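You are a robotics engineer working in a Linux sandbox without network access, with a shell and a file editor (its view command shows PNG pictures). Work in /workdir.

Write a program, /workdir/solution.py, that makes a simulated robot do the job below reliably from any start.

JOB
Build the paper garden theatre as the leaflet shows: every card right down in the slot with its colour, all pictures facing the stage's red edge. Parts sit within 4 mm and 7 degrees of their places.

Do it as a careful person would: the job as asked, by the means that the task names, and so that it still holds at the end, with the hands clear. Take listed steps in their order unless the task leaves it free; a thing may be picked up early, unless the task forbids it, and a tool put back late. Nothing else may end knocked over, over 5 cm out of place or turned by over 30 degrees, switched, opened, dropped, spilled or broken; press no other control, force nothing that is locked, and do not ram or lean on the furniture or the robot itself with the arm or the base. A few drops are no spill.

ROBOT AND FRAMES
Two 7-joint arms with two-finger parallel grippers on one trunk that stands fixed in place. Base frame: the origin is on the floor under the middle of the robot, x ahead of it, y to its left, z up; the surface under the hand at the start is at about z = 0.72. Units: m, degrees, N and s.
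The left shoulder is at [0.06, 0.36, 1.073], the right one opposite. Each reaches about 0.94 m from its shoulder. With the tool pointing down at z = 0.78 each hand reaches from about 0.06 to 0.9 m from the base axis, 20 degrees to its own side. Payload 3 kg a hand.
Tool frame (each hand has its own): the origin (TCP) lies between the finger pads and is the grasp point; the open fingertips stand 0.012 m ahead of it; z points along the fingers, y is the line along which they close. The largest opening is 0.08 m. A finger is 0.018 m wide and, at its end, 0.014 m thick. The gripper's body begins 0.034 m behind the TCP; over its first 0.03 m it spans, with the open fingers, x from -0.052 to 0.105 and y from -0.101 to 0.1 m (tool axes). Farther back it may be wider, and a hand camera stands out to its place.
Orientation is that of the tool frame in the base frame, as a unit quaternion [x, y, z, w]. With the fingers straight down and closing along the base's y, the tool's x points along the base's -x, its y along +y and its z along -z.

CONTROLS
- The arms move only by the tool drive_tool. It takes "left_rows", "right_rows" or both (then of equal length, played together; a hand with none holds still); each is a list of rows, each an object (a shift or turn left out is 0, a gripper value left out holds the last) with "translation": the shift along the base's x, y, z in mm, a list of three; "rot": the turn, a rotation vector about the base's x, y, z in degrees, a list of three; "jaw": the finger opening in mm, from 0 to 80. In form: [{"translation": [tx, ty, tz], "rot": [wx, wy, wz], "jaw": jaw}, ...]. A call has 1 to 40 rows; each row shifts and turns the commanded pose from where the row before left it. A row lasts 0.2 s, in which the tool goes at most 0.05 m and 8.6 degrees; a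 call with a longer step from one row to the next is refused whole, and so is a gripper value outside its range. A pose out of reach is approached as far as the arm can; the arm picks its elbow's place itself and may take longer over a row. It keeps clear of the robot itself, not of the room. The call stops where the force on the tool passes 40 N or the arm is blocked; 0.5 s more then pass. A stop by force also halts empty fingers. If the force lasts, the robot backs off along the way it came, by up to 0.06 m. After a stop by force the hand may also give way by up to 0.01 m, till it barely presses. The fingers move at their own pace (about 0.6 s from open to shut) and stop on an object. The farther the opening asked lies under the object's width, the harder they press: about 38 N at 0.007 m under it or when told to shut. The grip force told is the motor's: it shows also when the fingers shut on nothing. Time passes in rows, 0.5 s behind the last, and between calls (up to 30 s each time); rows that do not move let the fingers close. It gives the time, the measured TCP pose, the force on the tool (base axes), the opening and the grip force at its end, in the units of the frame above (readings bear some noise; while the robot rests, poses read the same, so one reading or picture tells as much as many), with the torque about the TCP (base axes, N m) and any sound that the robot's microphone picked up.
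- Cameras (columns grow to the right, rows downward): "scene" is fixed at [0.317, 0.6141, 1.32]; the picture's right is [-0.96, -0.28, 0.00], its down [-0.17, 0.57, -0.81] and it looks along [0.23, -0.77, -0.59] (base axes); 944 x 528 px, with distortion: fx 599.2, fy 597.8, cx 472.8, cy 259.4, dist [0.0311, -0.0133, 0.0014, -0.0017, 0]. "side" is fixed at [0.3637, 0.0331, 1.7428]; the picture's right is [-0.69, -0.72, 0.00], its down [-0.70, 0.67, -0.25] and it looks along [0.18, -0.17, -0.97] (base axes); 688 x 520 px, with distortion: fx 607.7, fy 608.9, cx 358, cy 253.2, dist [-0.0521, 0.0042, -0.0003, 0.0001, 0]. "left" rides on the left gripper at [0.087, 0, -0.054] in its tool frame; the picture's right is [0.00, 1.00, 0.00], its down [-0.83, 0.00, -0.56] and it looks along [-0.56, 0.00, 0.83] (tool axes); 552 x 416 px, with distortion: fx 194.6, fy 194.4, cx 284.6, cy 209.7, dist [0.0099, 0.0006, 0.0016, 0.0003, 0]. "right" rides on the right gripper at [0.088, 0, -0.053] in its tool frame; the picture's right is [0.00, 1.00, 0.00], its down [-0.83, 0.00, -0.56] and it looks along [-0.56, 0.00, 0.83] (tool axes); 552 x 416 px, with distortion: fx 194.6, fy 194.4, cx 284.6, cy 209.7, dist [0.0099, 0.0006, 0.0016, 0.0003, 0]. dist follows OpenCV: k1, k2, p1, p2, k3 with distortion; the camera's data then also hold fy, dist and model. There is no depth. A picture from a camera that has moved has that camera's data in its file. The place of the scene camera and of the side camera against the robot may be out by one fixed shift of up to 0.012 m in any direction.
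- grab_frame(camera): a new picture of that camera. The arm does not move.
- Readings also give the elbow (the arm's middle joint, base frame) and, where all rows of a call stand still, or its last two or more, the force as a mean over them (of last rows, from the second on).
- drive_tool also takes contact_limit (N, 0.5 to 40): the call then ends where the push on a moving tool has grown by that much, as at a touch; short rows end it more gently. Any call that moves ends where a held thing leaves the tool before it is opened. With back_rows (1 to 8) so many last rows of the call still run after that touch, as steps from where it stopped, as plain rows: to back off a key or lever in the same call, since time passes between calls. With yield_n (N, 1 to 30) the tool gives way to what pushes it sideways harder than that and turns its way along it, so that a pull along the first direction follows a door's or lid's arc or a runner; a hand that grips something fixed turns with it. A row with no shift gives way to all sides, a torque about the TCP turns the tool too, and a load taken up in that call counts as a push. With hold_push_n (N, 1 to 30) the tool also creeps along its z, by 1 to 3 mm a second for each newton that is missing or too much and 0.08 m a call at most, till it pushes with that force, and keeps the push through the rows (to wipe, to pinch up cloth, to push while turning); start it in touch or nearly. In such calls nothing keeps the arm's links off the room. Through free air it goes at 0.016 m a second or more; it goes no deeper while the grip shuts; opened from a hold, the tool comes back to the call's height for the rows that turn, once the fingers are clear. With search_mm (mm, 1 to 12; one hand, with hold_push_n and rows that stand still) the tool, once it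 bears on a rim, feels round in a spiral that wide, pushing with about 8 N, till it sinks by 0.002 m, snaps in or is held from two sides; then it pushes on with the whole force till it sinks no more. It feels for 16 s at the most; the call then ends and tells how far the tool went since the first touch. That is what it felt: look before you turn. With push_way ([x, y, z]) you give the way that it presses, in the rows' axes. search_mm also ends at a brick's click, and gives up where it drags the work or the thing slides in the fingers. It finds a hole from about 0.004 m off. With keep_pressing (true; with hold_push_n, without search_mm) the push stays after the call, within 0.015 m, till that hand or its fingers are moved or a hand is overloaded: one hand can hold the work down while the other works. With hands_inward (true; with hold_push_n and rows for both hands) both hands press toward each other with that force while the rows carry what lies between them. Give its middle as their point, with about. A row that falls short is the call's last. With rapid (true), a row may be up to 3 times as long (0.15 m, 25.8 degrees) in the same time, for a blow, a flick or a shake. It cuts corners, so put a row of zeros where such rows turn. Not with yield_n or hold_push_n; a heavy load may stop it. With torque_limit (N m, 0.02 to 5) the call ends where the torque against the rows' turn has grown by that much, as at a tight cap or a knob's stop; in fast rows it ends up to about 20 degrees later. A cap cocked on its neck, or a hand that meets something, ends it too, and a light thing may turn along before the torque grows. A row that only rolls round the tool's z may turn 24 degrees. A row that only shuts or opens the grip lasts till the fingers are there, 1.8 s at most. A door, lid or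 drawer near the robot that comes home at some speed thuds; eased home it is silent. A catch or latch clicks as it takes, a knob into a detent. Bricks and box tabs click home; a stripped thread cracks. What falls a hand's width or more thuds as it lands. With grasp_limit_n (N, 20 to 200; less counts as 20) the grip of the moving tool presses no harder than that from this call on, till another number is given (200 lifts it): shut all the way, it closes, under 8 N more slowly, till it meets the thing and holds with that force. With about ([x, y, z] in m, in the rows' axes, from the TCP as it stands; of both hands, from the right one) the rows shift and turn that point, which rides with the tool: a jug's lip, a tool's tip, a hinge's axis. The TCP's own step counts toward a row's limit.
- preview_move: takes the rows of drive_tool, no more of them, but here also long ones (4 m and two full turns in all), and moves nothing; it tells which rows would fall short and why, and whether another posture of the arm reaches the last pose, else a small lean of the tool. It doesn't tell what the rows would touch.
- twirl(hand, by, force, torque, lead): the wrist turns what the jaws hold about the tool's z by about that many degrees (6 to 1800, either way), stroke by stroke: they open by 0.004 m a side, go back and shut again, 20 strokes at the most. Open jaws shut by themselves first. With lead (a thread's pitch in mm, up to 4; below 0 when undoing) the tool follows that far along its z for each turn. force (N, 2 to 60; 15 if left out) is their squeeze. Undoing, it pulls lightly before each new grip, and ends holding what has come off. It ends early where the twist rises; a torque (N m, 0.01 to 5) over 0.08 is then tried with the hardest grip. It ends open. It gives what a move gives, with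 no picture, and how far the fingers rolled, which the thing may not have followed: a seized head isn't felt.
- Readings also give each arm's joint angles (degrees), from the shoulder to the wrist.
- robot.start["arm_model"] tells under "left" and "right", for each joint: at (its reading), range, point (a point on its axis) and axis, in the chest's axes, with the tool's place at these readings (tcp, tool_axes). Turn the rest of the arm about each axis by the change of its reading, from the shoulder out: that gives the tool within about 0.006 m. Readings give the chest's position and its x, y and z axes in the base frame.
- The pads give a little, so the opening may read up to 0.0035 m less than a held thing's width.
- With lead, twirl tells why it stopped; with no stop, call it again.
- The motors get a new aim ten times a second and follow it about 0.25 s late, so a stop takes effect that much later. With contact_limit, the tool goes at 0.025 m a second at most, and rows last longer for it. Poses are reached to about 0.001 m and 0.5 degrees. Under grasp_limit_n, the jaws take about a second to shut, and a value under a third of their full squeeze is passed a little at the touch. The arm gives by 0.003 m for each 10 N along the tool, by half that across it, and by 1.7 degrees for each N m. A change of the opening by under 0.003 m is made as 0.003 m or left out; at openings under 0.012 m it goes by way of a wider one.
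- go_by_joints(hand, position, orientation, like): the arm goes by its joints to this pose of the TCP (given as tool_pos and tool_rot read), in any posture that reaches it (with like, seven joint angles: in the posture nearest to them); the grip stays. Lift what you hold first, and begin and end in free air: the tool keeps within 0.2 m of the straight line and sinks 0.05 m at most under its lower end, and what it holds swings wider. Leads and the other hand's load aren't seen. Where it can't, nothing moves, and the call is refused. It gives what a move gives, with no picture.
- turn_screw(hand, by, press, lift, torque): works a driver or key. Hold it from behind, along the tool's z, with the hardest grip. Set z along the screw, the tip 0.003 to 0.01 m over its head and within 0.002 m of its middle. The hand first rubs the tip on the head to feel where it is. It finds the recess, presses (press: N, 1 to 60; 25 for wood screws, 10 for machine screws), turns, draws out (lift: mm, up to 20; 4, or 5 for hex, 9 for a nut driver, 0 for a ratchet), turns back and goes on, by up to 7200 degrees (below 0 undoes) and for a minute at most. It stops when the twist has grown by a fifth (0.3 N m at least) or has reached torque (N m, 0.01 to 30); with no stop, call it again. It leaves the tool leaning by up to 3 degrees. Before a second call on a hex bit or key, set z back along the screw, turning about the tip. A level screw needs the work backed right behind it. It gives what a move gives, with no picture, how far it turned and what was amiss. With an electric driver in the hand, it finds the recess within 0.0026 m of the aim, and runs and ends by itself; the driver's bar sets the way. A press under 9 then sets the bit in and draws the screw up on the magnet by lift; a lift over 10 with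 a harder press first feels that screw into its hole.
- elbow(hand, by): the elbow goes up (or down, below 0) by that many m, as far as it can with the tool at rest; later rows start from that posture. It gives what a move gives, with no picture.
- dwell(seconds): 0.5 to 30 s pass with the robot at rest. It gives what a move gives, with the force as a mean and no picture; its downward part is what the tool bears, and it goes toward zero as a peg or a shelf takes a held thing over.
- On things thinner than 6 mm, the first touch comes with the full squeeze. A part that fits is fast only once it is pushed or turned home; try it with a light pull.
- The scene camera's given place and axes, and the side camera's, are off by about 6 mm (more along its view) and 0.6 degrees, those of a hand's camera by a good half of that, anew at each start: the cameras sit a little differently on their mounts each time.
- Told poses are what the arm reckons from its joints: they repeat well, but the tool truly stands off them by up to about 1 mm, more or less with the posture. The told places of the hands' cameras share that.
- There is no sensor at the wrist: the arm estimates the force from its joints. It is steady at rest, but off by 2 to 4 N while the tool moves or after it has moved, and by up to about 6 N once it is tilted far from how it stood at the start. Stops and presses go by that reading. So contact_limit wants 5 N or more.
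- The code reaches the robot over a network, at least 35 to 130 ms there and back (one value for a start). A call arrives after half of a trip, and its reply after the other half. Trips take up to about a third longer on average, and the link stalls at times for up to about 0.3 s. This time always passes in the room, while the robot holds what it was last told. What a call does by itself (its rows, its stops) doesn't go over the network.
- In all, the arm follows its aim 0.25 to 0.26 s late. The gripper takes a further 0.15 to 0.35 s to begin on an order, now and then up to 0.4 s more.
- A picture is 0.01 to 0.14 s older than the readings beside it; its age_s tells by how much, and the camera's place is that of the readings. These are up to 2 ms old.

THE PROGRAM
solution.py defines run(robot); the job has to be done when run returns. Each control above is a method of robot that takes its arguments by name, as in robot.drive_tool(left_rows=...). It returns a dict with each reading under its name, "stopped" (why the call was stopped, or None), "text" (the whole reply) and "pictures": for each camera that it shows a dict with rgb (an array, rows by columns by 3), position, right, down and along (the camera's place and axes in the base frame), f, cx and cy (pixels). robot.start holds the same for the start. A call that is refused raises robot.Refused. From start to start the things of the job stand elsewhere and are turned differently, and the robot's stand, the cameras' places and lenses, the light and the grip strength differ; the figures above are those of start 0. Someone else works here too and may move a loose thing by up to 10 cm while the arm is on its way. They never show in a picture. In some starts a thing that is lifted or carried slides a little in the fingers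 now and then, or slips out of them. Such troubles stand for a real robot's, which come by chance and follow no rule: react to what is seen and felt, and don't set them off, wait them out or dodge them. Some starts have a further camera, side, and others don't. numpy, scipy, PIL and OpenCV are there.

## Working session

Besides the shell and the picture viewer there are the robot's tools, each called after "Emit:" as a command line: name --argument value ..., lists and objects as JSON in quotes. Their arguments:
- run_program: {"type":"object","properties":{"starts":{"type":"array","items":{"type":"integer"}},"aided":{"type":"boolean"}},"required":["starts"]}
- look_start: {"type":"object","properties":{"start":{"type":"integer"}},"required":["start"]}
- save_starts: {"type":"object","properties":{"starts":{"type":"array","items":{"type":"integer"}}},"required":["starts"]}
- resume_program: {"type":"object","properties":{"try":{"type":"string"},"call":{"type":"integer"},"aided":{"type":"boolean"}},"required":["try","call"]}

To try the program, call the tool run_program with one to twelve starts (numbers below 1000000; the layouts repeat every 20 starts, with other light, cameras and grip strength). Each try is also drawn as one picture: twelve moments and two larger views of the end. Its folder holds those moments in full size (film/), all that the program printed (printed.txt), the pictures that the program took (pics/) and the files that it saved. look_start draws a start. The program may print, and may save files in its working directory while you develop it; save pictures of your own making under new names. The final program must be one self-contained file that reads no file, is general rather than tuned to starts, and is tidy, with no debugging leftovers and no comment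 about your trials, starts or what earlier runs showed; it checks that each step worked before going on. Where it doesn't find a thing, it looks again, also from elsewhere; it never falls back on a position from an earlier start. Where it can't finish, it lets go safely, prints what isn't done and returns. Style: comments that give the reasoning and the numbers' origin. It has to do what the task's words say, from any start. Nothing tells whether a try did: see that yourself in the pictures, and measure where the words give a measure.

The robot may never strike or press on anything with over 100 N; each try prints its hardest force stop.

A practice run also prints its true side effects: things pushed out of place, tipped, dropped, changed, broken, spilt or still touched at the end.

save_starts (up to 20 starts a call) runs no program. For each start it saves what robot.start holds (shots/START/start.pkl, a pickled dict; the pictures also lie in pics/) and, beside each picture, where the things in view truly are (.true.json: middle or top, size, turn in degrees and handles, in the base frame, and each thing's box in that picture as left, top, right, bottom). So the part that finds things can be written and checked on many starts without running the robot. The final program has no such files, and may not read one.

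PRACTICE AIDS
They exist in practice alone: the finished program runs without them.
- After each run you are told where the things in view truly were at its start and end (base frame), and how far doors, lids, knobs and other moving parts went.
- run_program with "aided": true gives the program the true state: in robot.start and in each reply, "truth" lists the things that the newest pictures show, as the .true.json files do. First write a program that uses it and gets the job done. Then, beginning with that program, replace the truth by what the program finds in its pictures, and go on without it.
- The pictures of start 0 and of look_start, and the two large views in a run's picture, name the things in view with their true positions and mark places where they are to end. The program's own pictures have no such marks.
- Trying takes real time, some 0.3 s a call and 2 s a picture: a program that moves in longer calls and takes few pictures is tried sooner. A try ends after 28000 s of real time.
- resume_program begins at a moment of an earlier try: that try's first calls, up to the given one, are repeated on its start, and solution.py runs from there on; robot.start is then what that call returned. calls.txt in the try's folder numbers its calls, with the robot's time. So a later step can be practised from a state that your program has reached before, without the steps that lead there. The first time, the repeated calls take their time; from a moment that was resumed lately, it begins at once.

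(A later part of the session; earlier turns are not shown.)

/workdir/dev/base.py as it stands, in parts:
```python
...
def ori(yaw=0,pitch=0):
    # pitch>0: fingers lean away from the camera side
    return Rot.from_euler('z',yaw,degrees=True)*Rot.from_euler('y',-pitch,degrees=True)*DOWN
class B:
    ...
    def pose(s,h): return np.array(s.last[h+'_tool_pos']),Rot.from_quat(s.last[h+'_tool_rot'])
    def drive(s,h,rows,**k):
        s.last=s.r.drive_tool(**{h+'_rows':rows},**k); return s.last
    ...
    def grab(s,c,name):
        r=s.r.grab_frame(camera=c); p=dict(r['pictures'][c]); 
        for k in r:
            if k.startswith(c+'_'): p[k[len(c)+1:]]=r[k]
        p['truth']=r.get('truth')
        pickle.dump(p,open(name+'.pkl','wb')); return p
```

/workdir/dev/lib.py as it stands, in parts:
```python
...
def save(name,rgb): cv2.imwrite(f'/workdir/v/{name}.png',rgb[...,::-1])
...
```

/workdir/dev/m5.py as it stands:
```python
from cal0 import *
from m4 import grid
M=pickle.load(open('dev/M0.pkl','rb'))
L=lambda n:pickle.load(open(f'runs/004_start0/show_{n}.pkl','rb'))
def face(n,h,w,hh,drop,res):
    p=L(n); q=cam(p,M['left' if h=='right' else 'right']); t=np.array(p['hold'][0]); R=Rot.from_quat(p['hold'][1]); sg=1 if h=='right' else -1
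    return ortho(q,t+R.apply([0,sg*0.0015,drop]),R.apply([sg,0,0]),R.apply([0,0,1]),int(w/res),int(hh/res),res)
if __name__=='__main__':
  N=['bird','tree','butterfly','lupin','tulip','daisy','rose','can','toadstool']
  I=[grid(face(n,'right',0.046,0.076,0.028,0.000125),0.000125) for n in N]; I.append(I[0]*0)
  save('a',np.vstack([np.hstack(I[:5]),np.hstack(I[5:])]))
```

View /workdir/v/a.png

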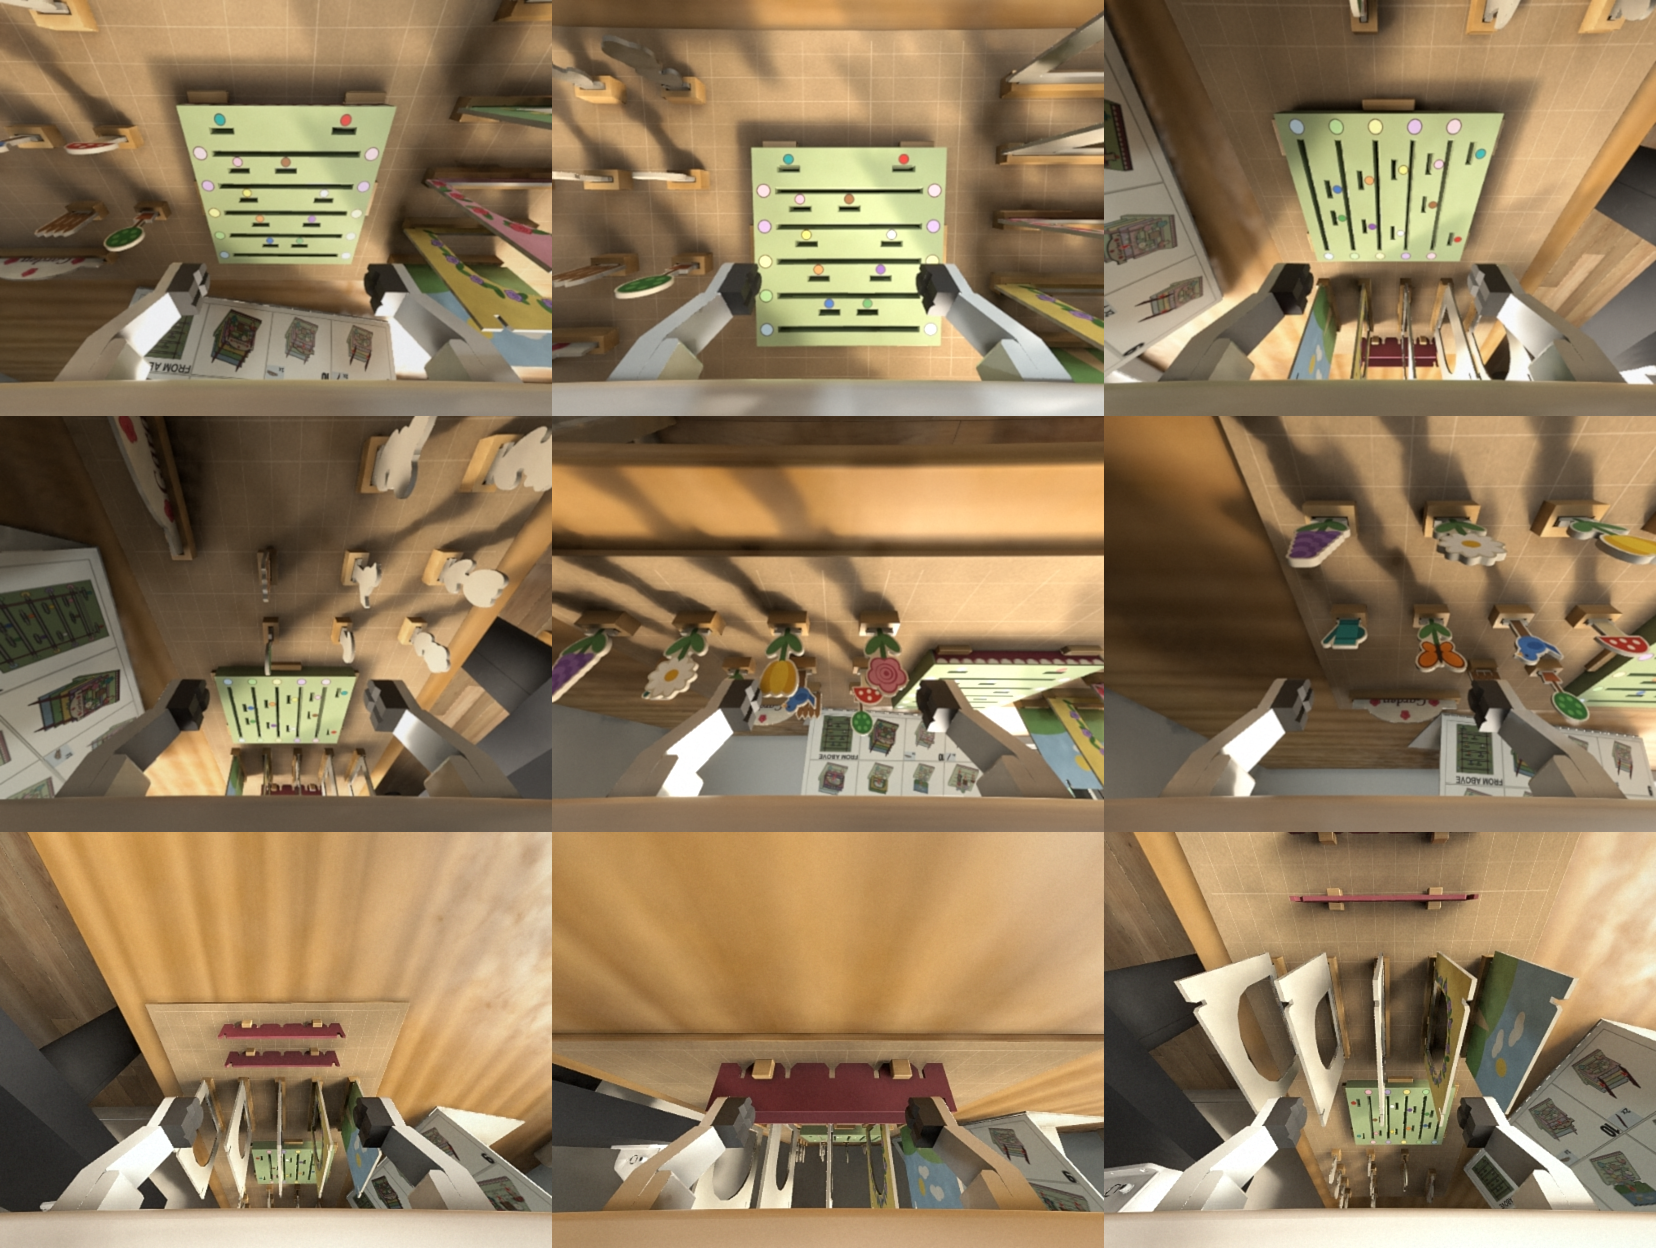

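```bash
cd /workdir; cat dev/m4.py | head -20; python3 dev/m5.py; python3 - <<'EOF'
import sys; sys.path.insert(0,'dev')
from m5 import *
I=[face(n,'left',0.16,0.125,0.052,0.0003) for n in ['backdrop60','arch30','arch0','arch-30','arch-60']]
I.append(np.vstack([face('comb-57','left',0.16,0.0626,0.012,0.0003),face('sign','right',0.16,0.0626,0.016,0.0003)]))
print([i.shape for i in I])
save('b',np.vstack([np.hstack(I[:3]),np.hstack(I[3:])]))
EOF
```

```text
import sys; sys.path.insert(0,'dev')
from lib import *
from scipy.spatial.transform import Rotation as Rot
L=lambda n:pickle.load(open(f'runs/003_start0/{n}.pkl','rb'))
Q,c,z,m=pickle.load(open('dev/q.pkl','rb'))
def cam(p,m):
    C=np.stack([p['right'],p['down'],p['along']],1); q=dict(p)
    q['position']=p['position']+C@m[:3]/1000; C=C@Rot.from_rotvec(m[3:],degrees=True).as_matrix()
    q['right'],q['down'],q['along']=C.T; return q
def grid(im,res,step=10):
    im=im.copy(); h,w=im.shape[:2]; n=step/res/1000
    for i in range(-20,21):
        x=int(round((w-1)/2+i*n)); y=int(round((h-1)/2+i*n)); col=(255,255,0) if i==0 else (0,255,255)
        if 0<=x<w: im[::4,x]=col
        if 0<=y<h: im[y,::4]=col
    return im
if __name__=='__main__':
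  a=grid(ortho(cam(L('r13'),m),[0.685,-0.43,0.745],[0,-1,0],[0,0,-1],700,250,0.00025),0.00025)
  b=grid(ortho(cam(L('r14'),m),[0.685,-0.43,0.745],[0,-1,0],[0,0,-1],700,250,0.00025),0.00025)
  c=grid(ortho(L('l3'),[0.58,0.22,0.758],[1,0,0],[0,-1,0],700,500,0.00025),0.00025)
[(416, 533, 3), (416, 533, 3), (416, 533, 3), (416, 533, 3), (416, 533, 3), (416, 533, 3)]
```

View /workdir/v/a.png

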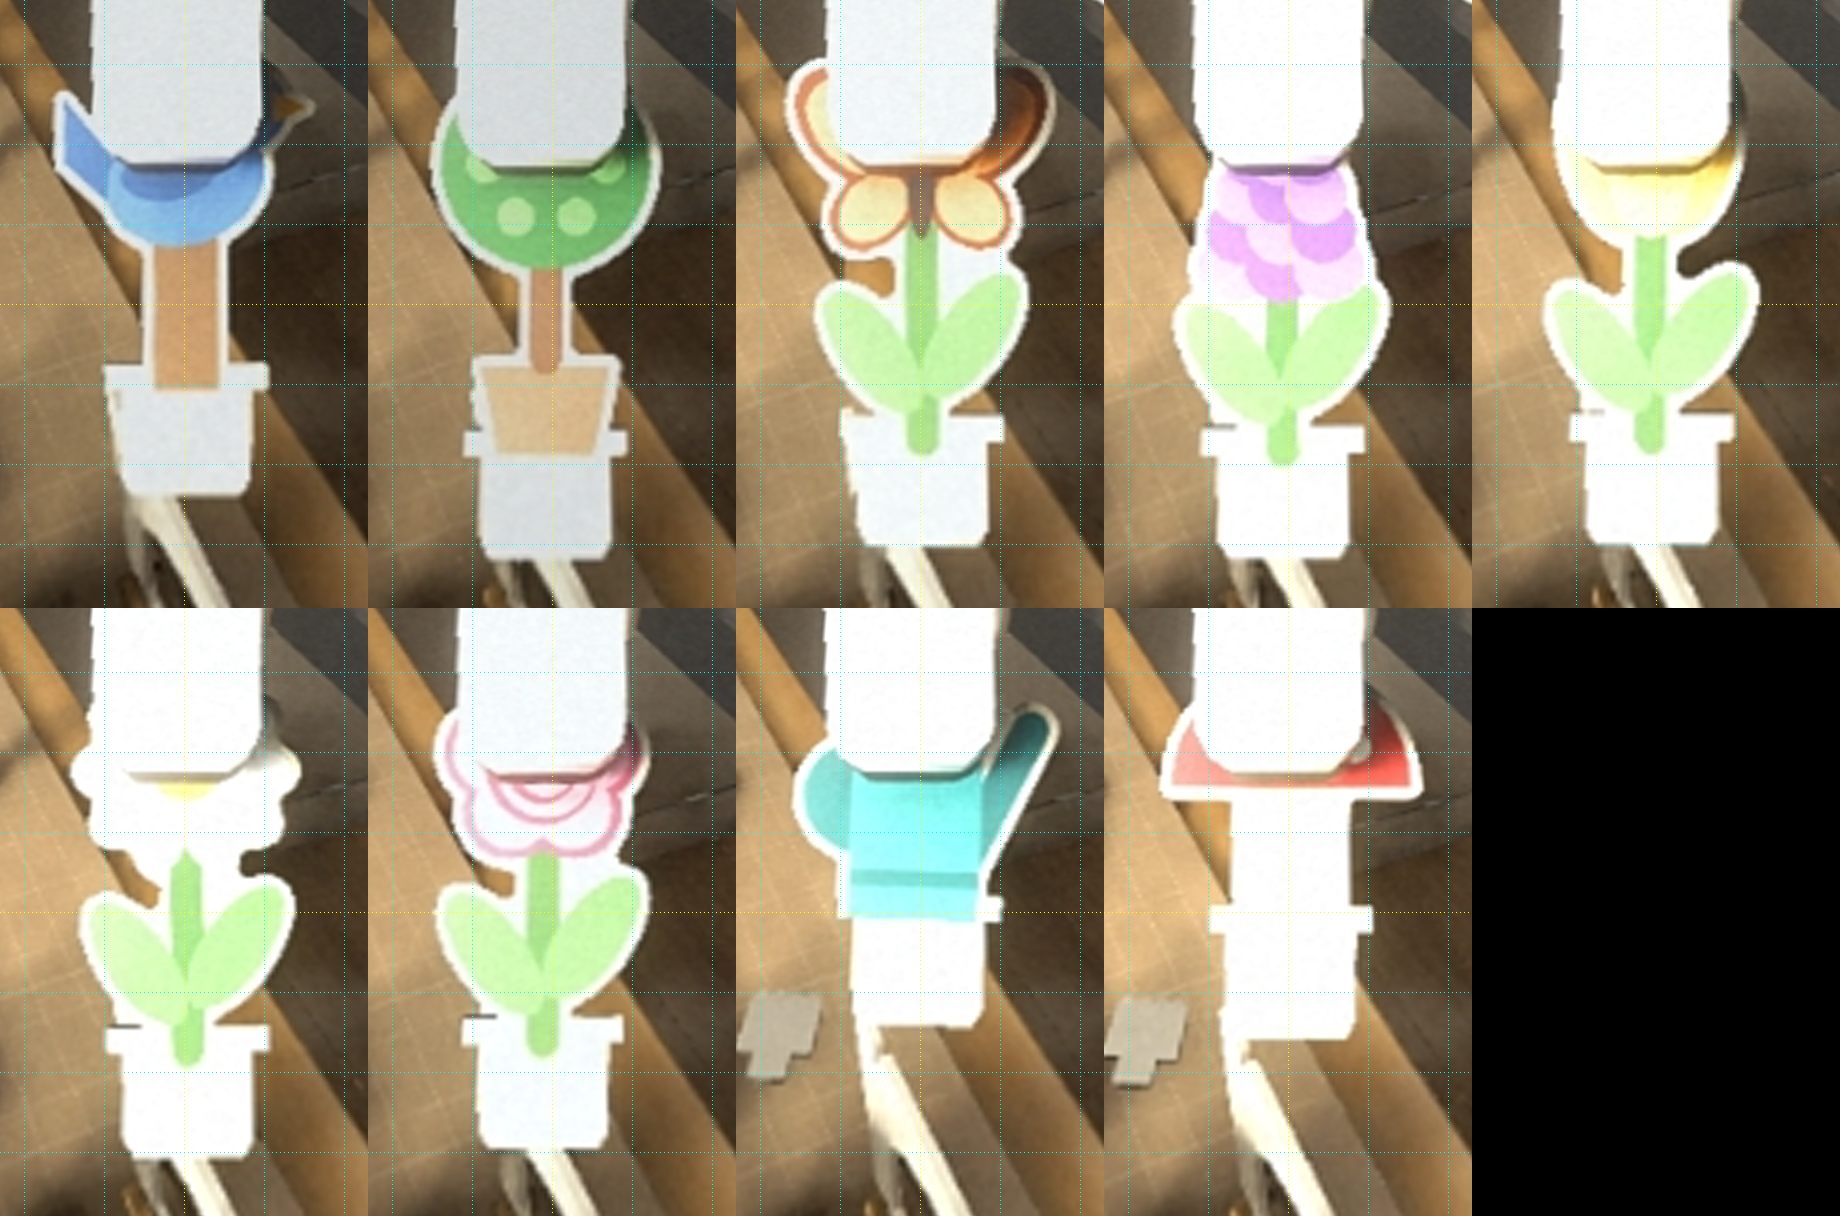

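View /workdir/v/b.png

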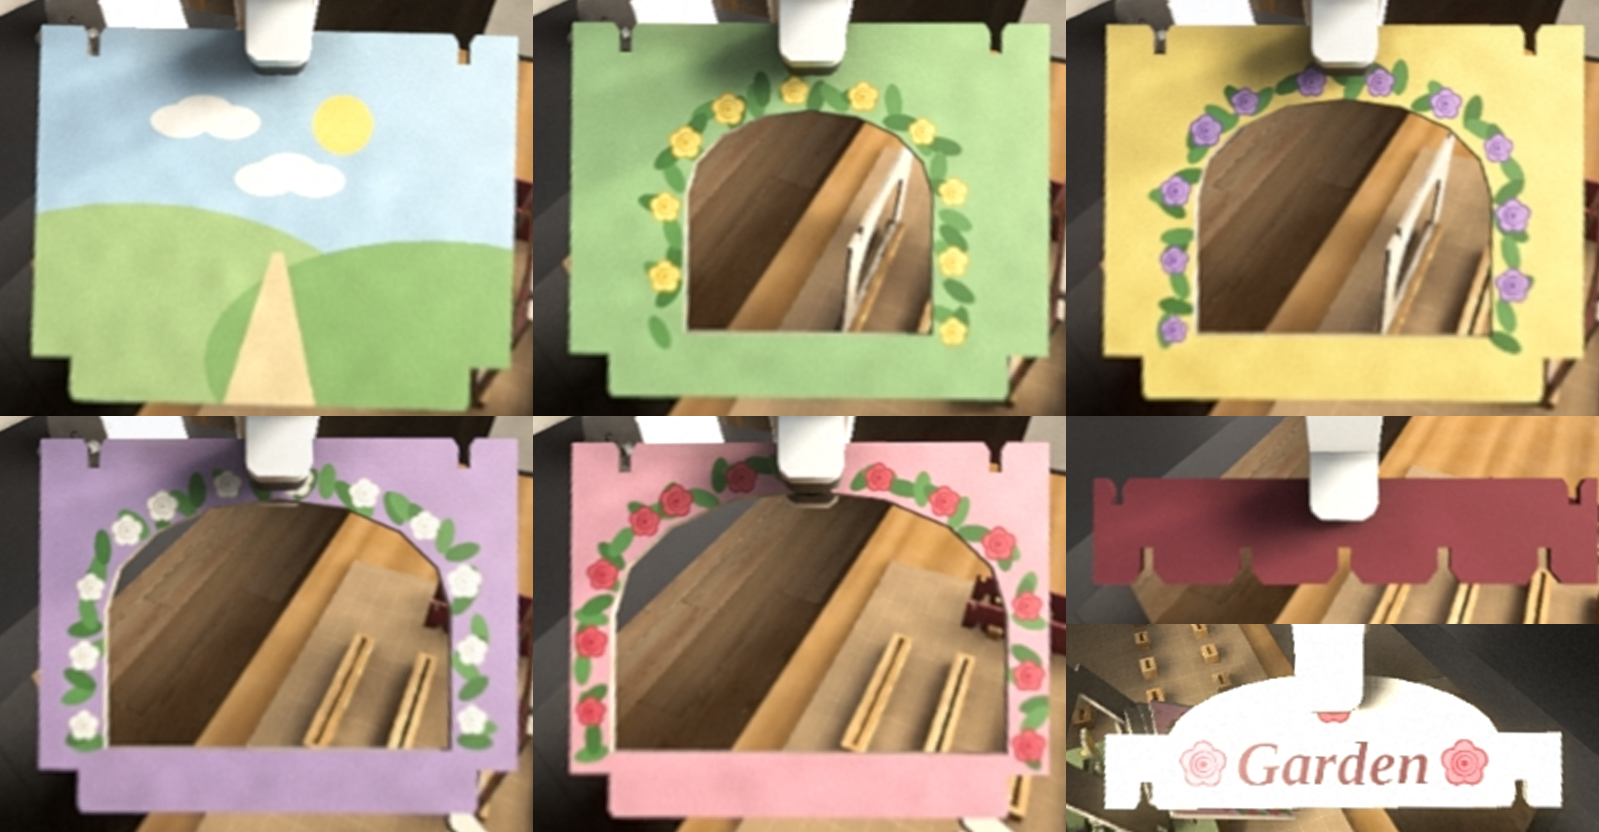

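```bash
cd /workdir; cat > dev/e4.py <<'EOF'
def tr(b,name,near):
    T=[t for t in (b.last.get('truth') or []) if name in t['name']]
    if not T: return None
    return min(T,key=lambda t:np.linalg.norm(np.array(t['centre'])-near))
LOG=open('log.txt','w')
def P(*a): print(*a,file=LOG,flush=True)
CMD={}
def mv(b,h,p,R,step=0.03,still=0,jaw=None,**k):
    p0,R0=CMD.get(h) or b.pose(h); d=np.array(p)-p0; w=(R*R0.inv()).as_rotvec(degrees=True)
    n=int(max(1,np.ceil(np.linalg.norm(d)/step),np.ceil(np.linalg.norm(w)/8)))
    row={'translation':(d*1000/n).tolist(),'rot':(w/n).tolist()}
    if jaw is not None: row['jaw']=jaw
    r=b.drive(h,[row]*n+[{}]*still,**k)
    CMD[h]=None if r['stopped'] else (np.array(p,float),R)
    return r
def err(b,h,p,R):
    q,Q=b.pose(h); return f"{(q-p)*1000} {(Q*R.inv()).as_rotvec(degrees=True)} F {np.array(b.last[h+'_wrist_force'])}"
def acc(b):
    h='right'; R=ori(90); rng=np.random.default_rng(0)
    for i in range(6):
        p=np.array([0.55,-0.25,0.95])+rng.uniform(-.08,.08,3)*[1,1,.3]
        mv(b,h,p,R); P('far',err(b,h,p,R))
        b.drive(h,[{}]*3); P(' still',err(b,h,p,R))
        for k in range(5):
            p=p+[0.0003,0,0]; mv(b,h,p,R); P('  +x.3',err(b,h,p,R))
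        for k in range(4):
            p=p-[0.0005,0,0]; mv(b,h,p,R); P('  -x.5',err(b,h,p,R))
        for k in range(5):
            p=p-[0,0,0.004]; mv(b,h,p,R,step=0.002); P('  -z4',err(b,h,p,R))
def show(b,name,h):
    p,_=b.pose(h); t=tr(b,name,p); r=b.last
    P(name,'p',p*1000,t and (t['centre'],t['yaw'],t['tilt'],t['foot_top_z']),'w',r[h+'_grip_width'],r[h+'_gripper_force'],'F',r[h+'_wrist_force'],r['stopped'],r.get('sound'))
    return t
def flat(b,o):
    h='right'; R=ori(90)
    for name,src,dst,lim,off in (('rose',(0.465,-0.26,0.777),(0.45,-0.12),20,-0.021),('tulip',(0.465,-0.328,0.777),(0.45,-0.19),200,0.012)):
        src=o+src; mv(b,h,src+[0,0,.08],R,jaw=16); mv(b,h,src,R); b.drive(h,[{'jaw':0}],grasp_limit_n=200); mv(b,h,src+[0,0,.08],R)
        q=o+[dst[0],dst[1],0.775]; R2=Rot.from_euler('y',-30,degrees=True)*R
        mv(b,h,q+[0,0,.08],R); mv(b,h,q,R2); b.drive(h,[{'jaw':30},{},{}]); mv(b,h,q+[0,0,.08],R); t=show(b,name,h)
        b.grab(h,'flat_'+name); t=show(b,name,h); P(t)
        c=np.array(t['centre']); R3=ori(0)
        g=np.array([c[0]-off,c[1],0.7385])
        mv(b,h,g+[0,0,.05],R3,jaw=45); b.grab(h,'over_'+name); mv(b,h,g+[0,0,.006],R3); mv(b,h,g-[0,0,.004],R3,step=0.001,contact_limit=5); show(b,name,h)
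        p,_=b.pose(h); mv(b,h,p+[0,0,0.0015],R3,still=2); show(b,name,h)
        b.drive(h,[{'jaw':0}],grasp_limit_n=lim); show(b,name,h); b.drive(h,[{}]*4); show(b,name,h); P(b.last['text'])
        mv(b,h,p+[0,0,0.04],R3); show(b,name,h); b.grab(h,'pinch_'+name)
        mv(b,h,p+[0,0,0.1],ori(0,40)); show(b,name,h)
        mv(b,h,p+[0,0,0.004],R3); b.drive(h,[{'jaw':45}]);mv(b,h,p+[0,0,0.1],R3); show(b,name,h)
def put(b,h,name,src,dst,R,clear,lift=0.019):
    src=np.array(src); dst=np.array(dst)
    mv(b,h,src+[0,0,0.075 if src[2]>0.8 else 0.15],R,step=0.045,jaw=16); mv(b,h,src,R)
    b.drive(h,[{'jaw':0}]); show(b,name,h)
    mv(b,h,src+[0,0,clear],R); mv(b,h,[dst[0],dst[1],src[2]+clear],R); mv(b,h,dst+[0,0,lift],R); t=show(b,name,h)
    for k in range(3):
        q,_=b.pose(h); t=tr(b,name,q); e=dst-q; e[2]=0
        if name in('arch','backdrop'): e=dst-t['centre']; e[2]=0
        mv(b,h,CMD[h][0]+0.7*e,R)
    show(b,name,h); b.grab(h,f'hover_{name}{dst[1]:.3f}')
    mv(b,h,CMD[h][0]-[0,0,lift+0.004],R,step=0.002,contact_limit=6); show(b,name,h)
    b.drive(h,[{}]*3); show(b,name,h)
    p,_=b.pose(h); b.drive(h,[{'jaw':12}]); mv(b,h,p+[0,0,0.06],R); show(b,name,h)
def top(b,o):
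    S=np.array([0.610,-0.12,0.0])+o
    for n,x,d in (('backdrop',0.692,60),('arch',0.518,30),('arch',0.634,0),('arch',0.46,-30),('arch',0.576,-60)):
        put(b,'left',n,o+[x,0.08,0.829],S+[d/1000,0,0.833],ori(-90),0.125)
    for y,d in ((0.195,-56),(0.24,56)):
        mv(b,'left',o+[0.58,0.1,0.95],ori(0))
        put(b,'left','comb',o+[0.58,y,0.752],S+[0,d/1000,0.850],ori(0),0.14,0.024)
        P([(t['name'],t['centre'],t['yaw'],t['tilt'],t['foot_top_z']) for t in b.last['truth'] if 'arch' in t['name'] or 'back' in t['name']])
    mv(b,'left',[0.45,0.35,1.0],ori(0))
    put(b,'right','sign',o+[0.683,-0.41,0.759],S+[-0.069,0,0.873],ori(90),0.16,0.02)
    mv(b,'right',S+[-0.17,0,0.9],ori(0,30)); b.grab('right','end0')
    mv(b,'right',S+[0,0,0.95],ori(0,0)); b.grab('right','end1')
def run(robot):
    b=B(robot); np.set_printoptions(precision=2)
    o=np.array(tr(b,'rose',0)['centre'])-[0.465,-0.26,0.756]; o[2]=0
    mv(b,'left',[0.5,0.35,1.05],ori(0))
    if abs(o[0])<0.01 and abs(o[1])<0.01: acc(b); flat(b,o)
    else: top(b,o)
EOF
cat dev/base.py dev/e4.py > solution.py
```

```text
(no output)
```

Emit:
run_program --starts '[0,17]' --aided true

```text
start 0: the program ran to its end; ended at 156 s after 141 calls; force stops 0; side effects: none; picture: runs/006_start0/film.png
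truly, at the start (base frame, m): card rose middle [0.465, -0.26, 0.756], turned -90.0 degrees; card tulip middle [0.465, -0.328, 0.757], turned -90.0 degrees; card daisy middle [0.465, -0.396, 0.757], turned -90.0 degrees; card lupin middle [0.465, -0.464, 0.758], turned -90.0 degrees; card toadstool middle [0.54, -0.26, 0.75], turned -90.0 degrees; card bird middle [0.54, -0.328, 0.753], turned -90.0 degrees; card butterfly middle [0.54, -0.396, 0.756], turned -90.0 degrees; card watering can middle [0.54, -0.464, 0.747], turned -90.0 degrees; card clipped tree middle [0.615, -0.26, 0.758], turned -90.0 degrees; card gate middle [0.615, -0.328, 0.749], turned -90.0 degrees; card backdrop middle [0.692, 0.08, 0.782], turned -90.0 degrees; card arch middle [0.518, 0.08, 0.782], turned -90.0 degrees; card arch middle [0.634, 0.08, 0.782], turned -90.0 degrees; card arch middle [0.46, 0.08, 0.782], turned -90.0 degrees; card arch middle [0.576, 0.08, 0.782], turned -90.0 degrees; card comb middle [0.58, 0.195, 0.742], turned 0.0 degrees
truly, at the end (base frame, m): card rose middle [0.495, -0.258, 0.734], turned -98.0 degrees; card tulip middle [0.436, -0.188, 0.727], turned -86.0 degrees; card daisy middle [0.464, -0.395, 0.757], turned -90.0 degrees; card lupin middle [0.463, -0.464, 0.758], turned -90.0 degrees; card toadstool middle [0.539, -0.26, 0.75], turned -90.0 degrees; card bird middle [0.539, -0.328, 0.753], turned -90.0 degrees; card butterfly middle [0.539, -0.396, 0.756], turned -90.0 degrees; card watering can middle [0.538, -0.464, 0.747], turned -90.0 degrees; card clipped tree middle [0.614, -0.26, 0.758], turned -90.0 degrees; card gate middle [0.614, -0.328, 0.749], turned -90.0 degrees; card backdrop middle [0.691, 0.08, 0.782], turned -90.0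 degrees; card arch middle [0.517, 0.08, 0.782], turned -90.0 degrees; card arch middle [0.633, 0.08, 0.782], turned -90.0 degrees; card arch middle [0.459, 0.08, 0.782], turned -90.0 degrees; card arch middle [0.575, 0.08, 0.782], turned -90.0 degrees; card comb middle [0.58, 0.195, 0.742], turned 0.0 degrees

start 17: the program ran to its end; ended at 171 s after 120 calls; force stops 0; side effects: none; picture: runs/006_start17/film.png
truly, at the start (base frame, m): card rose middle [0.465, -0.21, 0.756], turned -90.0 degrees; card tulip middle [0.465, -0.278, 0.757], turned -90.0 degrees; card daisy middle [0.465, -0.346, 0.757], turned -90.0 degrees; card lupin middle [0.465, -0.414, 0.758], turned -90.0 degrees; card toadstool middle [0.54, -0.21, 0.75], turned -90.0 degrees; card bird middle [0.54, -0.278, 0.753], turned -90.0 degrees; card butterfly middle [0.54, -0.346, 0.756], turned -90.0 degrees; card watering can middle [0.54, -0.414, 0.747], turned -90.0 degrees; card clipped tree middle [0.615, -0.21, 0.758], turned -90.0 degrees; card gate middle [0.615, -0.278, 0.749], turned -90.0 degrees; card backdrop middle [0.692, 0.13, 0.782], turned -90.0 degrees; card arch middle [0.518, 0.13, 0.782], turned -90.0 degrees; card arch middle [0.634, 0.13, 0.782], turned -90.0 degrees; card arch middle [0.46, 0.13, 0.782], turned -90.0 degrees; card arch middle [0.576, 0.13, 0.782], turned -90.0 degrees; card comb middle [0.58, 0.245, 0.742], turned 0.0 degrees
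truly, at the end (base frame, m): card rose middle [0.463, -0.21, 0.756], turned -90.0 degrees; card tulip middle [0.463, -0.278, 0.757], turned -90.0 degrees; card daisy middle [0.462, -0.345, 0.757], turned -90.0 degrees; card lupin middle [0.462, -0.414, 0.758], turned -90.0 degrees; card toadstool middle [0.538, -0.21, 0.75], turned -90.0 degrees; card bird middle [0.538, -0.278, 0.753], turned -90.0 degrees; card butterfly middle [0.538, -0.346, 0.756], turned -90.0 degrees; card watering can middle [0.537, -0.414, 0.747], turned -90.0 degrees; card clipped tree middle [0.613, -0.21, 0.758], turned -90.0 degrees; card gate middle [0.613, -0.278, 0.749], turned -90.0 degrees; card backdrop middle [0.669, -0.07, 0.786], turned -90.0 degrees; card arch middle [0.639, -0.07, 0.786], turned -90.0 degrees; card arch middle [0.609, -0.07, 0.786], turned -90.0 degrees; card arch middle [0.579, -0.07, 0.786], turned -90.0 degrees; card arch middle [0.549, -0.07, 0.786], turned -90.0 degrees; card comb middle [0.609, -0.126, 0.839], turned 0.0 degrees
```

```bash
cd /workdir; head -34 runs/006_start0/log.txt | cut -c1-120; grep -E "^far" runs/006_start0/log.txt; tail -n +97 runs/006_start0/log.txt | cut -c1-520; echo; tail -n +21 runs/006_start17/log.txt | cut -c1-330
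```

```text
far [ 0.69 -0.57  0.43] [0.   0.16 0.32] F [-2.2  0.2  0.6]
 still [ 0.59 -0.67  0.33] [ 0.16 -0.    0.16] F [-2.6 -0.1  0.4]
  +x.3 [ 0.29 -0.67  0.33] [ 0.16 -0.    0.16] F [-2.5 -0.1  0.4]
  +x.3 [-0.01 -0.67  0.33] [ 0.16 -0.    0.16] F [-2.5 -0.1  0.4]
  +x.3 [-0.31 -0.67  0.33] [ 0.16 -0.    0.16] F [-2.5 -0.1  0.4]
  +x.3 [ 0.39 -0.27 -0.07] [0.08 0.08 0.16] F [-2.1 -0.4 -1.1]
  +x.3 [ 0.09 -0.27  0.03] [ 0.16 -0.    0.16] F [-2.1 -0.4 -1.1]
  -x.5 [ 0.59 -0.27  0.03] [ 0.16 -0.    0.16] F [-2.1 -0.5 -1.1]
  -x.5 [ 0.19 -0.77  0.33] [ 0.16 -0.    0.16] F [-1.1 -0.7 -0.9]
  -x.5 [ 0.69 -0.77  0.23] [ 0.16 -0.    0.16] F [-1.  -0.7 -0.9]
  -x.5 [ 0.19 -1.07  0.33] [ 0.16 -0.    0.16] F [ 0.  -0.7 -1.2]
  -z4 [ 0.39 -0.97  0.43] [ 0.16 -0.    0.16] F [-0.8  0.6  1.2]
  -z4 [ 0.39 -0.47  0.33] [ 0.16 -0.    0.16] F [-2.2  0.5  0. ]
  -z4 [ 0.29 -0.77  0.43] [0.08 0.08 0.16] F [-0.5 -0.4  2.1]
  -z4 [ 0.39 -0.57  0.53] [ 0.16 -0.    0.16] F [-1.5 -1.   0.8]
  -z4 [ 0.59 -0.47  0.53] [ 0.16 -0.    0.16] F [-0.8  1.  -0.1]
far [-0.74 -1.12  0.59] [-0.   -0.16  0.16] F [-1.7 -1.4  0. ]
 still [-0.74 -0.22  0.49] [ 0.16 -0.    0.16] F [-0.7 -1.1  1.2]
  +x.3 [ 0.06 -0.12  0.69] [0.08 0.08 0.16] F [-1.4 -1.1  0.5]
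  +x.3 [-0.24 -0.02  0.79] [ 0.16 -0.    0.16] F [-1.3 -1.1  0.4]
  +x.3 [-0.44 -0.02  0.79] [ 0.16 -0.    0.16] F [-1.2 -1.1  0.4]
  +x.3 [-0.54 -0.82  0.49] [0.08 0.08 0.16] F [-1.   0.4  1. ]
  +x.3 [ 0.26 -0.82  0.59] [0.08 0.08 0.16] F [-1.8  0.5  1.2]
  -x.5 [ 0.36 -0.92  0.59] [0.08 0.08 0.16] F [-1.3  0.7  0.4]
  -x.5 [ 0.06 -1.02  0.49] [ 0.16 -0.    0.16] F [-0.1  0.5  0. ]
  -x.5 [0.36 0.08 0.29] [ 0.16 -0.    0.16] F [-1.3 -1.1  0.5]
  -x.5 [-0.14 -0.12  0.69] [ 0.16 -0.    0.16] F [-0.8 -1.   0.4]
  -z4 [-0.04 -0.02  0.79] [ 0.16 -0.    0.16] F [-0.3 -0.8  0. ]
  -z4 [ 0.26 -0.12  1.19] [0.08 0.08 0.16] F [-1.3 -0.2  1. ]
  -z4 [ 0.16 -0.02  0.69] [ 0.16 -0.    0.16] F [-0.4  0.3  0.1]
  -z4 [0.26 0.08 0.49] [0.08 0.08 0.16] F [-2.2  0.3  2. ]
  -z4 [-0.54 -0.32  1.09] [0.08 0.08 0.16] F [-0.8 -0.2  1.3]
far [ 0.34 -0.62  1.71] [0.08 0.08 0.16] F [-1.6 -1.7  0. ]
 still [-0.06 -0.62  1.31] [ 0.16 -0.    0.16] F [-1.2 -0.5  0.1]
far [ 0.69 -0.57  0.43] [0.   0.16 0.32] F [-2.2  0.2  0.6]
far [-0.74 -1.12  0.59] [-0.   -0.16  0.16] F [-1.7 -1.4  0. ]
far [ 0.34 -0.62  1.71] [0.08 0.08 0.16] F [-1.6 -1.7  0. ]
far [-0.01 -0.34  1.97] [0.   0.16 0.16] F [-1.7 -0.7 -0.4]
far [0.02 0.83 2.28] [0.   0.16 0.16] F [-1.5 -0.6 -0.3]
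far [-1.   -1.01  2.41] [-0.   -0.16  0.  ] F [-1.5 -2.3 -1.5]
rose p [ 449.4 -120.8  855.2] ([0.497, -0.26, 0.734], -101.0, 102, [0.725, 0.743]) w 0.03 0.1 F [-0.4, -0.2, -2.1] None None
rose p [ 449.4 -120.8  855.2] ([0.497, -0.26, 0.734], -101.0, 102, [0.725, 0.743]) w 0.03 0.1 F [-0.4, -0.2, -2.1] None None
{'name': 'card rose', 'centre': [0.497, -0.26, 0.734], 'size': [0.027, 0.003, 0.061], 'yaw': -101.0, 'tilt': 102, 'foot_top_z': [0.725, 0.743]}
rose p [ 518.5 -260.3  738.8] ([0.497, -0.26, 0.734], -101.0, 102, [0.725, 0.743]) w 0.045 0.0 F [-1.5, -1.4, 1.5] stopped in row 10 (right hand): the force on the tool changed by as much as was asked; the commanded pose now lies on the row's line, as far along as the tool got None
rose p [ 518.5 -260.2  740.1] ([0.497, -0.26, 0.734], -101.0, 102, [0.725, 0.743]) w 0.045 0.0 F [-1.5, -0.2, -0.2] None None
rose p [ 518.6 -260.2  740.1] ([0.496, -0.257, 0.734], -97.0, 103, [0.726, 0.743]) w 0.0255 18.3 F [-1.5, -0.2, -0.2] None None
rose p [ 518.6 -260.2  740.1] ([0.496, -0.257, 0.734], -97.0, 103, [0.726, 0.743]) w 0.0255 18.2 F [-1.6, -0.2, -0.2] None None
clock: 118.0
left_tool_pos: [0.5005, 0.3497, 1.0498]
left_tool_rot: [-0.002, 1.0, -0.001, 0.0]
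left_wrist_force: [-1.5, 0.7, -0.5]
left_mean force: [-1.49, 0.66, -0.49]
left_wrist_torque: [0.05, -0.24, -0.1]
left_grip_width: 0.08
left_gripper_force: 0.2
left_joint angles: [1.8, -17.0, -0.5, 140.4, -0.1, 56.6, 1.6]
left_elbow: [0.0461, 0.3612, 1.399]
right_tool_pos: [0.5186, -0.2602, 0.7401]
right_tool_rot: [-0.001, 1.0, 0.0, 0.0]
right_wrist_force: [-1.6, -0.2, -0.2]
right_mean force: [-1.6, -0.21, -0.17]
right_wrist_torque: [-0.13, 0.01, 0.04]
right_grip_width: 0.0255
right_gripper_force: 18.2
right_joint angles: [15.6, 29.3, -2.2, 139.6, 5.8, 11.1, 7.8]
right_elbow: [0.279, -0.3022, 1.308]
right joints allow a turn about the tool's z of: [150.0, -270.0]
chest position: [0.0, 0.0, 1.0732]
chest axes: [[1.0, 0.0, 0.0], [0.0, 1.0, 0.0], [0.0, 0.0, 1.0]]
rose p [ 518.  -260.6  778.5] ([0.496, -0.258, 0.772], -97.0, 103, [0.764, 0.781]) w 0.0255 18.0 F [-0.2, -1.2, -2.5] None None
rose p [ 518.7 -260.5  838.6] ([0.506, -0.258, 0.82], -97.0, 63, [0.804, 0.836]) w 0.0255 18.9 F [-3.5, -1.3, -0.7] None None
rose p [ 517.8 -261.1  838.9] ([0.496, -0.258, 0.734], -98.0, 103, [0.726, 0.743]) w 0.0445 0.0 F [-0.9, -1.1, -0.4] None None
tulip p [ 448.9 -189.5  855.6] ([0.438, -0.19, 0.727], -90.0, 90, [0.726, 0.729]) w 0.03 0.0 F [-1.4, 0.1, -1.9] None None
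tulip p [ 448.9 -189.5  855.6] ([0.438, -0.19, 0.727], -90.0, 90, [0.726, 0.729]) w 0.03 0.0 F [-1.4, 0.1, -1.9] None None
{'name': 'card tulip', 'centre': [0.438, -0.19, 0.727], 'size': [0.027, 0.003, 0.061], 'yaw': -90.0, 'tilt': 90, 'foot_top_z': [0.726, 0.729]}
tulip p [ 424.6 -190.1  739. ] ([0.438, -0.19, 0.727], -90.0, 90, [0.726, 0.729]) w 0.045 0.0 F [-1.1, -0.4, 1.5] stopped in row 10 (right hand): the force on the tool changed by as much as was asked; the commanded pose now lies on the row's line, as far along as the tool got None
tulip p [ 424.9 -189.9  740.1] ([0.438, -0.19, 0.727], -90.0, 90, [0.726, 0.729]) w 0.045 0.1 F [-1.4, -0.2, 1.4] None None
tulip p [ 424.9 -190.   740.1] ([0.438, -0.19, 0.728], -90.0, 90, [0.726, 0.73]) w 0.0224 37.4 F [-1.4, -0.2, 1.4] None None
tulip p [ 424.9 -190.   740.1] ([0.438, -0.19, 0.728], -90.0, 90, [0.726, 0.73]) w 0.0224 37.9 F [-1.5, -0.2, 1.3] None None
clock: 149.7
left_tool_pos: [0.5005, 0.3497, 1.0498]
left_tool_rot: [-0.002, 1.0, -0.001, 0.0]
left_wrist_force: [-0.7, 0.9, 0.5]
left_mean force: [-0.69, 0.93, 0.48]
left_wrist_torque: [0.03, -0.19, -0.05]
left_grip_width: 0.08
left_gripper_force: 0.0
left_joint angles: [1.8, -17.0, -0.5, 140.4, -0.1, 56.6, 1.6]
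left_elbow: [0.0459, 0.3611, 1.3991]
right_tool_pos: [0.4249, -0.19, 0.7401]
right_tool_rot: [0.001, 1.0, -0.001, 0.0]
right_wrist_force: [-1.5, -0.2, 1.3]
right_mean force: [-1.42, -0.18, 1.36]
right_wrist_torque: [-0.02, -0.06, 0.12]
right_grip_width: 0.0224
right_gripper_force: 37.9
right_joint angles: [97.0, 50.5, -56.1, 143.1, 86.5, 39.9, -31.8]
right_elbow: [0.095, -0.0812, 1.2391]
right joints allow a turn about the tool's z of: [150.0, -180.0]
chest position: [0.0, 0.0, 1.0732]
chest axes: [[1.0, 0.0, 0.0], [0.0, 1.0, 0.0], [0.0, 0.0, 1.0]]
tulip p [ 424.9 -190.1  779.1] ([0.438, -0.19, 0.767], -90.0, 90, [0.765, 0.769]) w 0.0224 37.8 F [-0.9, 0.1, -0.9] None None
tulip p [ 425.1 -190.2  839.6] ([0.443, -0.19, 0.839], -89.0, 130, [0.818, 0.86]) w 0.0224 38.3 F [-1.6, -1.5, -1.2] None None
tulip p [ 425.5 -189.9  839.2] ([0.436, -0.188, 0.727], -86.0, 90, [0.726, 0.729]) w 0.0452 0.0 F [-1.1, -0.1, -1.9] None None

arch p [579.6 -70.3 851.6] ([0.58, -0.07, 0.805], -90.0, 0, [0.749, 0.862]) w 0.003 40.1 F [0.7, 0.9, -1.3] None None
arch p [580.2 -70.1 832.7] ([0.58, -0.07, 0.786], -90.0, 0, [0.73, 0.843]) w 0.003 39.7 F [0.1, -0.4, 0.2] stopped in row 12 (left hand): the force on the tool changed by as much as was asked; the commanded pose now lies on the row's line, as far along as the tool got None
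arch p [580.2 -70.1 832.7] ([0.58, -0.07, 0.786], -90.0, 0, [0.73, 0.843]) w 0.003 40.7 F [-0.1, -0.3, 0.1] None None
arch p [579.2 -69.8 891.8] ([0.58, -0.07, 0.786], -90.0, 0, [0.73, 0.843]) w 0.012 0.0 F [0.2, -0.9, -1.7] None None
arch p [576.  130.4 828.5] ([0.576, 0.13, 0.783], -90.0, 0, [0.726, 0.839]) w 0.003 40.1 F [0.1, -0.5, 0.7] None None
arch p [549.7 -70.8 852.2] ([0.55, -0.071, 0.806], -90.0, 0, [0.75, 0.863]) w 0.003 39.8 F [-0.8, -1.0, 0.0] None None
arch p [550.  -68.8 851.7] ([0.55, -0.069, 0.806], -90.0, 0, [0.749, 0.862]) w 0.003 40.3 F [-1.1, -1.1, -0.3] None None
arch p [549.9 -69.6 832.4] ([0.55, -0.07, 0.786], -90.0, 0, [0.73, 0.843]) w 0.003 40.1 F [0.7, 0.5, 1.2] stopped in row 12 (left hand): the force on the tool changed by as much as was asked; the commanded pose now lies on the row's line, as far along as the tool got None
arch p [550.  -69.6 832.4] ([0.55, -0.07, 0.786], -90.0, 0, [0.73, 0.843]) w 0.003 40.5 F [0.6, 0.6, 1.2] None None
arch p [549.8 -69.  892. ] ([0.55, -0.07, 0.786], -90.0, 0, [0.73, 0.843]) w 0.012 0.1 F [-0.1, -0.9, -0.3] None None
comb p [579.6 245.1 751.6] ([0.58, 0.245, 0.742], 0.0, 0, [0.726, 0.758]) w 0.003 39.9 F [0.0, 0.6, -0.2] None None
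comb p [ 609.6 -125.5  874.2] ([0.609, -0.125, 0.865], 0.0, 0, [0.848, 0.881]) w 0.003 39.5 F [-0.7, -0.8, -0.5] None None
comb p [ 610.3 -126.   874.3] ([0.61, -0.126, 0.865], 0.0, 0, [0.849, 0.881]) w 0.003 40.2 F [-0.9, 0.4, -0.3] None None
comb p [ 610.7 -126.3  854.8] ([0.61, -0.126, 0.845], 0.0, 0, [0.829, 0.861]) w 0.003 40.0 F [0.2, 0.1, 1.2] stopped in row 13 (left hand): the force on the tool changed by as much as was asked; the commanded pose now lies on the row's line, as far along as the tool got None
comb p [ 610.1 -125.8  854.9] ([0.61, -0.126, 0.845], 0.0, 0, [0.829, 0.861]) w 0.003 40.5 F [0.5, -0.3, 0.8] None None
comb p [ 610.3 -126.   914.8] ([0.61, -0.126, 0.839], 0.0, 0, [0.823, 0.855]) w 0.012 0.0 F [-0.3, -0.8, -1.3] None None
[('card backdrop', [0.67, -0.07, 0.786], -90.0, 0, [0.73, 0.843]), ('card arch', [0.64, -0.07, 0.786], -90.0, 0, [0.73, 0.843]), ('card arch', [0.61, -0.07, 0.786], -90.0, 0, [0.73, 0.843]), ('card arch', [0.58, -0.07, 0.786], -90.0, 0, [0.73, 0.843]), ('card arch', [0.55, -0.07, 0.786], -90.0, 0, [0.73, 0.843])]
comb p [579.6 290.3 751.6] ([0.61, -0.126, 0.839], 0.0, 0, [0.823, 0.855]) w 0.003 40.0 F [-0.1, -0.5, 1.6] None None
comb p [609.5 -13.5 874.4] ([0.61, -0.126, 0.839], 0.0, 0, [0.823, 0.855]) w 0.003 40.0 F [0.6, -0.2, 0.1] None None
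comb p [609.9 -13.9 873.7] ([0.61, -0.126, 0.839], 0.0, 0, [0.823, 0.855]) w 0.003 40.2 F [0.8, -0.1, 0.1] None None
comb p [611.  -14.  854.8] ([0.61, -0.126, 0.839], 0.0, 0, [0.823, 0.855]) w 0.003 40.1 F [0.0, -0.2, 1.9] stopped in row 13 (left hand): the force on the tool changed by as much as was asked; the commanded pose now lies on the row's line, as far along as the tool got None
comb p [610.1 -13.7 855. ] ([0.61, -0.126, 0.839], 0.0, 0, [0.823, 0.855]) w 0.003 40.5 F [-0.1, -0.1, 0.5] None None
comb p [610.2 -13.4 914.1] ([0.61, -0.126, 0.839], 0.0, 0, [0.823, 0.855]) w 0.012 0.1 F [-1.4, -0.7, 0.1] None None
[('card backdrop', [0.67, -0.07, 0.786], -90.0, 0, [0.73, 0.843]), ('card arch', [0.64, -0.07, 0.786], -90.0, 0, [0.73, 0.843]), ('card arch', [0.61, -0.07, 0.786], -90.0, 0, [0.73, 0.843]), ('card arch', [0.58, -0.07, 0.786], -90.0, 0, [0.73, 0.843]), ('card arch', [0.55, -0.07, 0.786], -90.0, 0, [0.73, 0.843])]
sign p [ 682.8 -360.   758.7] None w 0.003 40.4 F [2.0, -0.3, -0.1] None None
sign p [540.4 -68.9 893.4] None w 0.003 40.6 F [1.4, -0.5, 1.2] None None
sign p [541.2 -70.1 892.8] None w 0.003 40.1 F [0.7, -0.5, -0.4] None None
sign p [541.5 -69.7 871.5] None w 0.003 40.0 F [0.2, -0.4, 3.4] None None
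sign p [541.5 -69.7 871.4] None w 0.003 40.2 F [0.2, -0.2, 3.2] None None
sign p [540.5 -68.8 931.3] None w 0.012 0.1 F [0.3, -1.0, -0.2] None None
```

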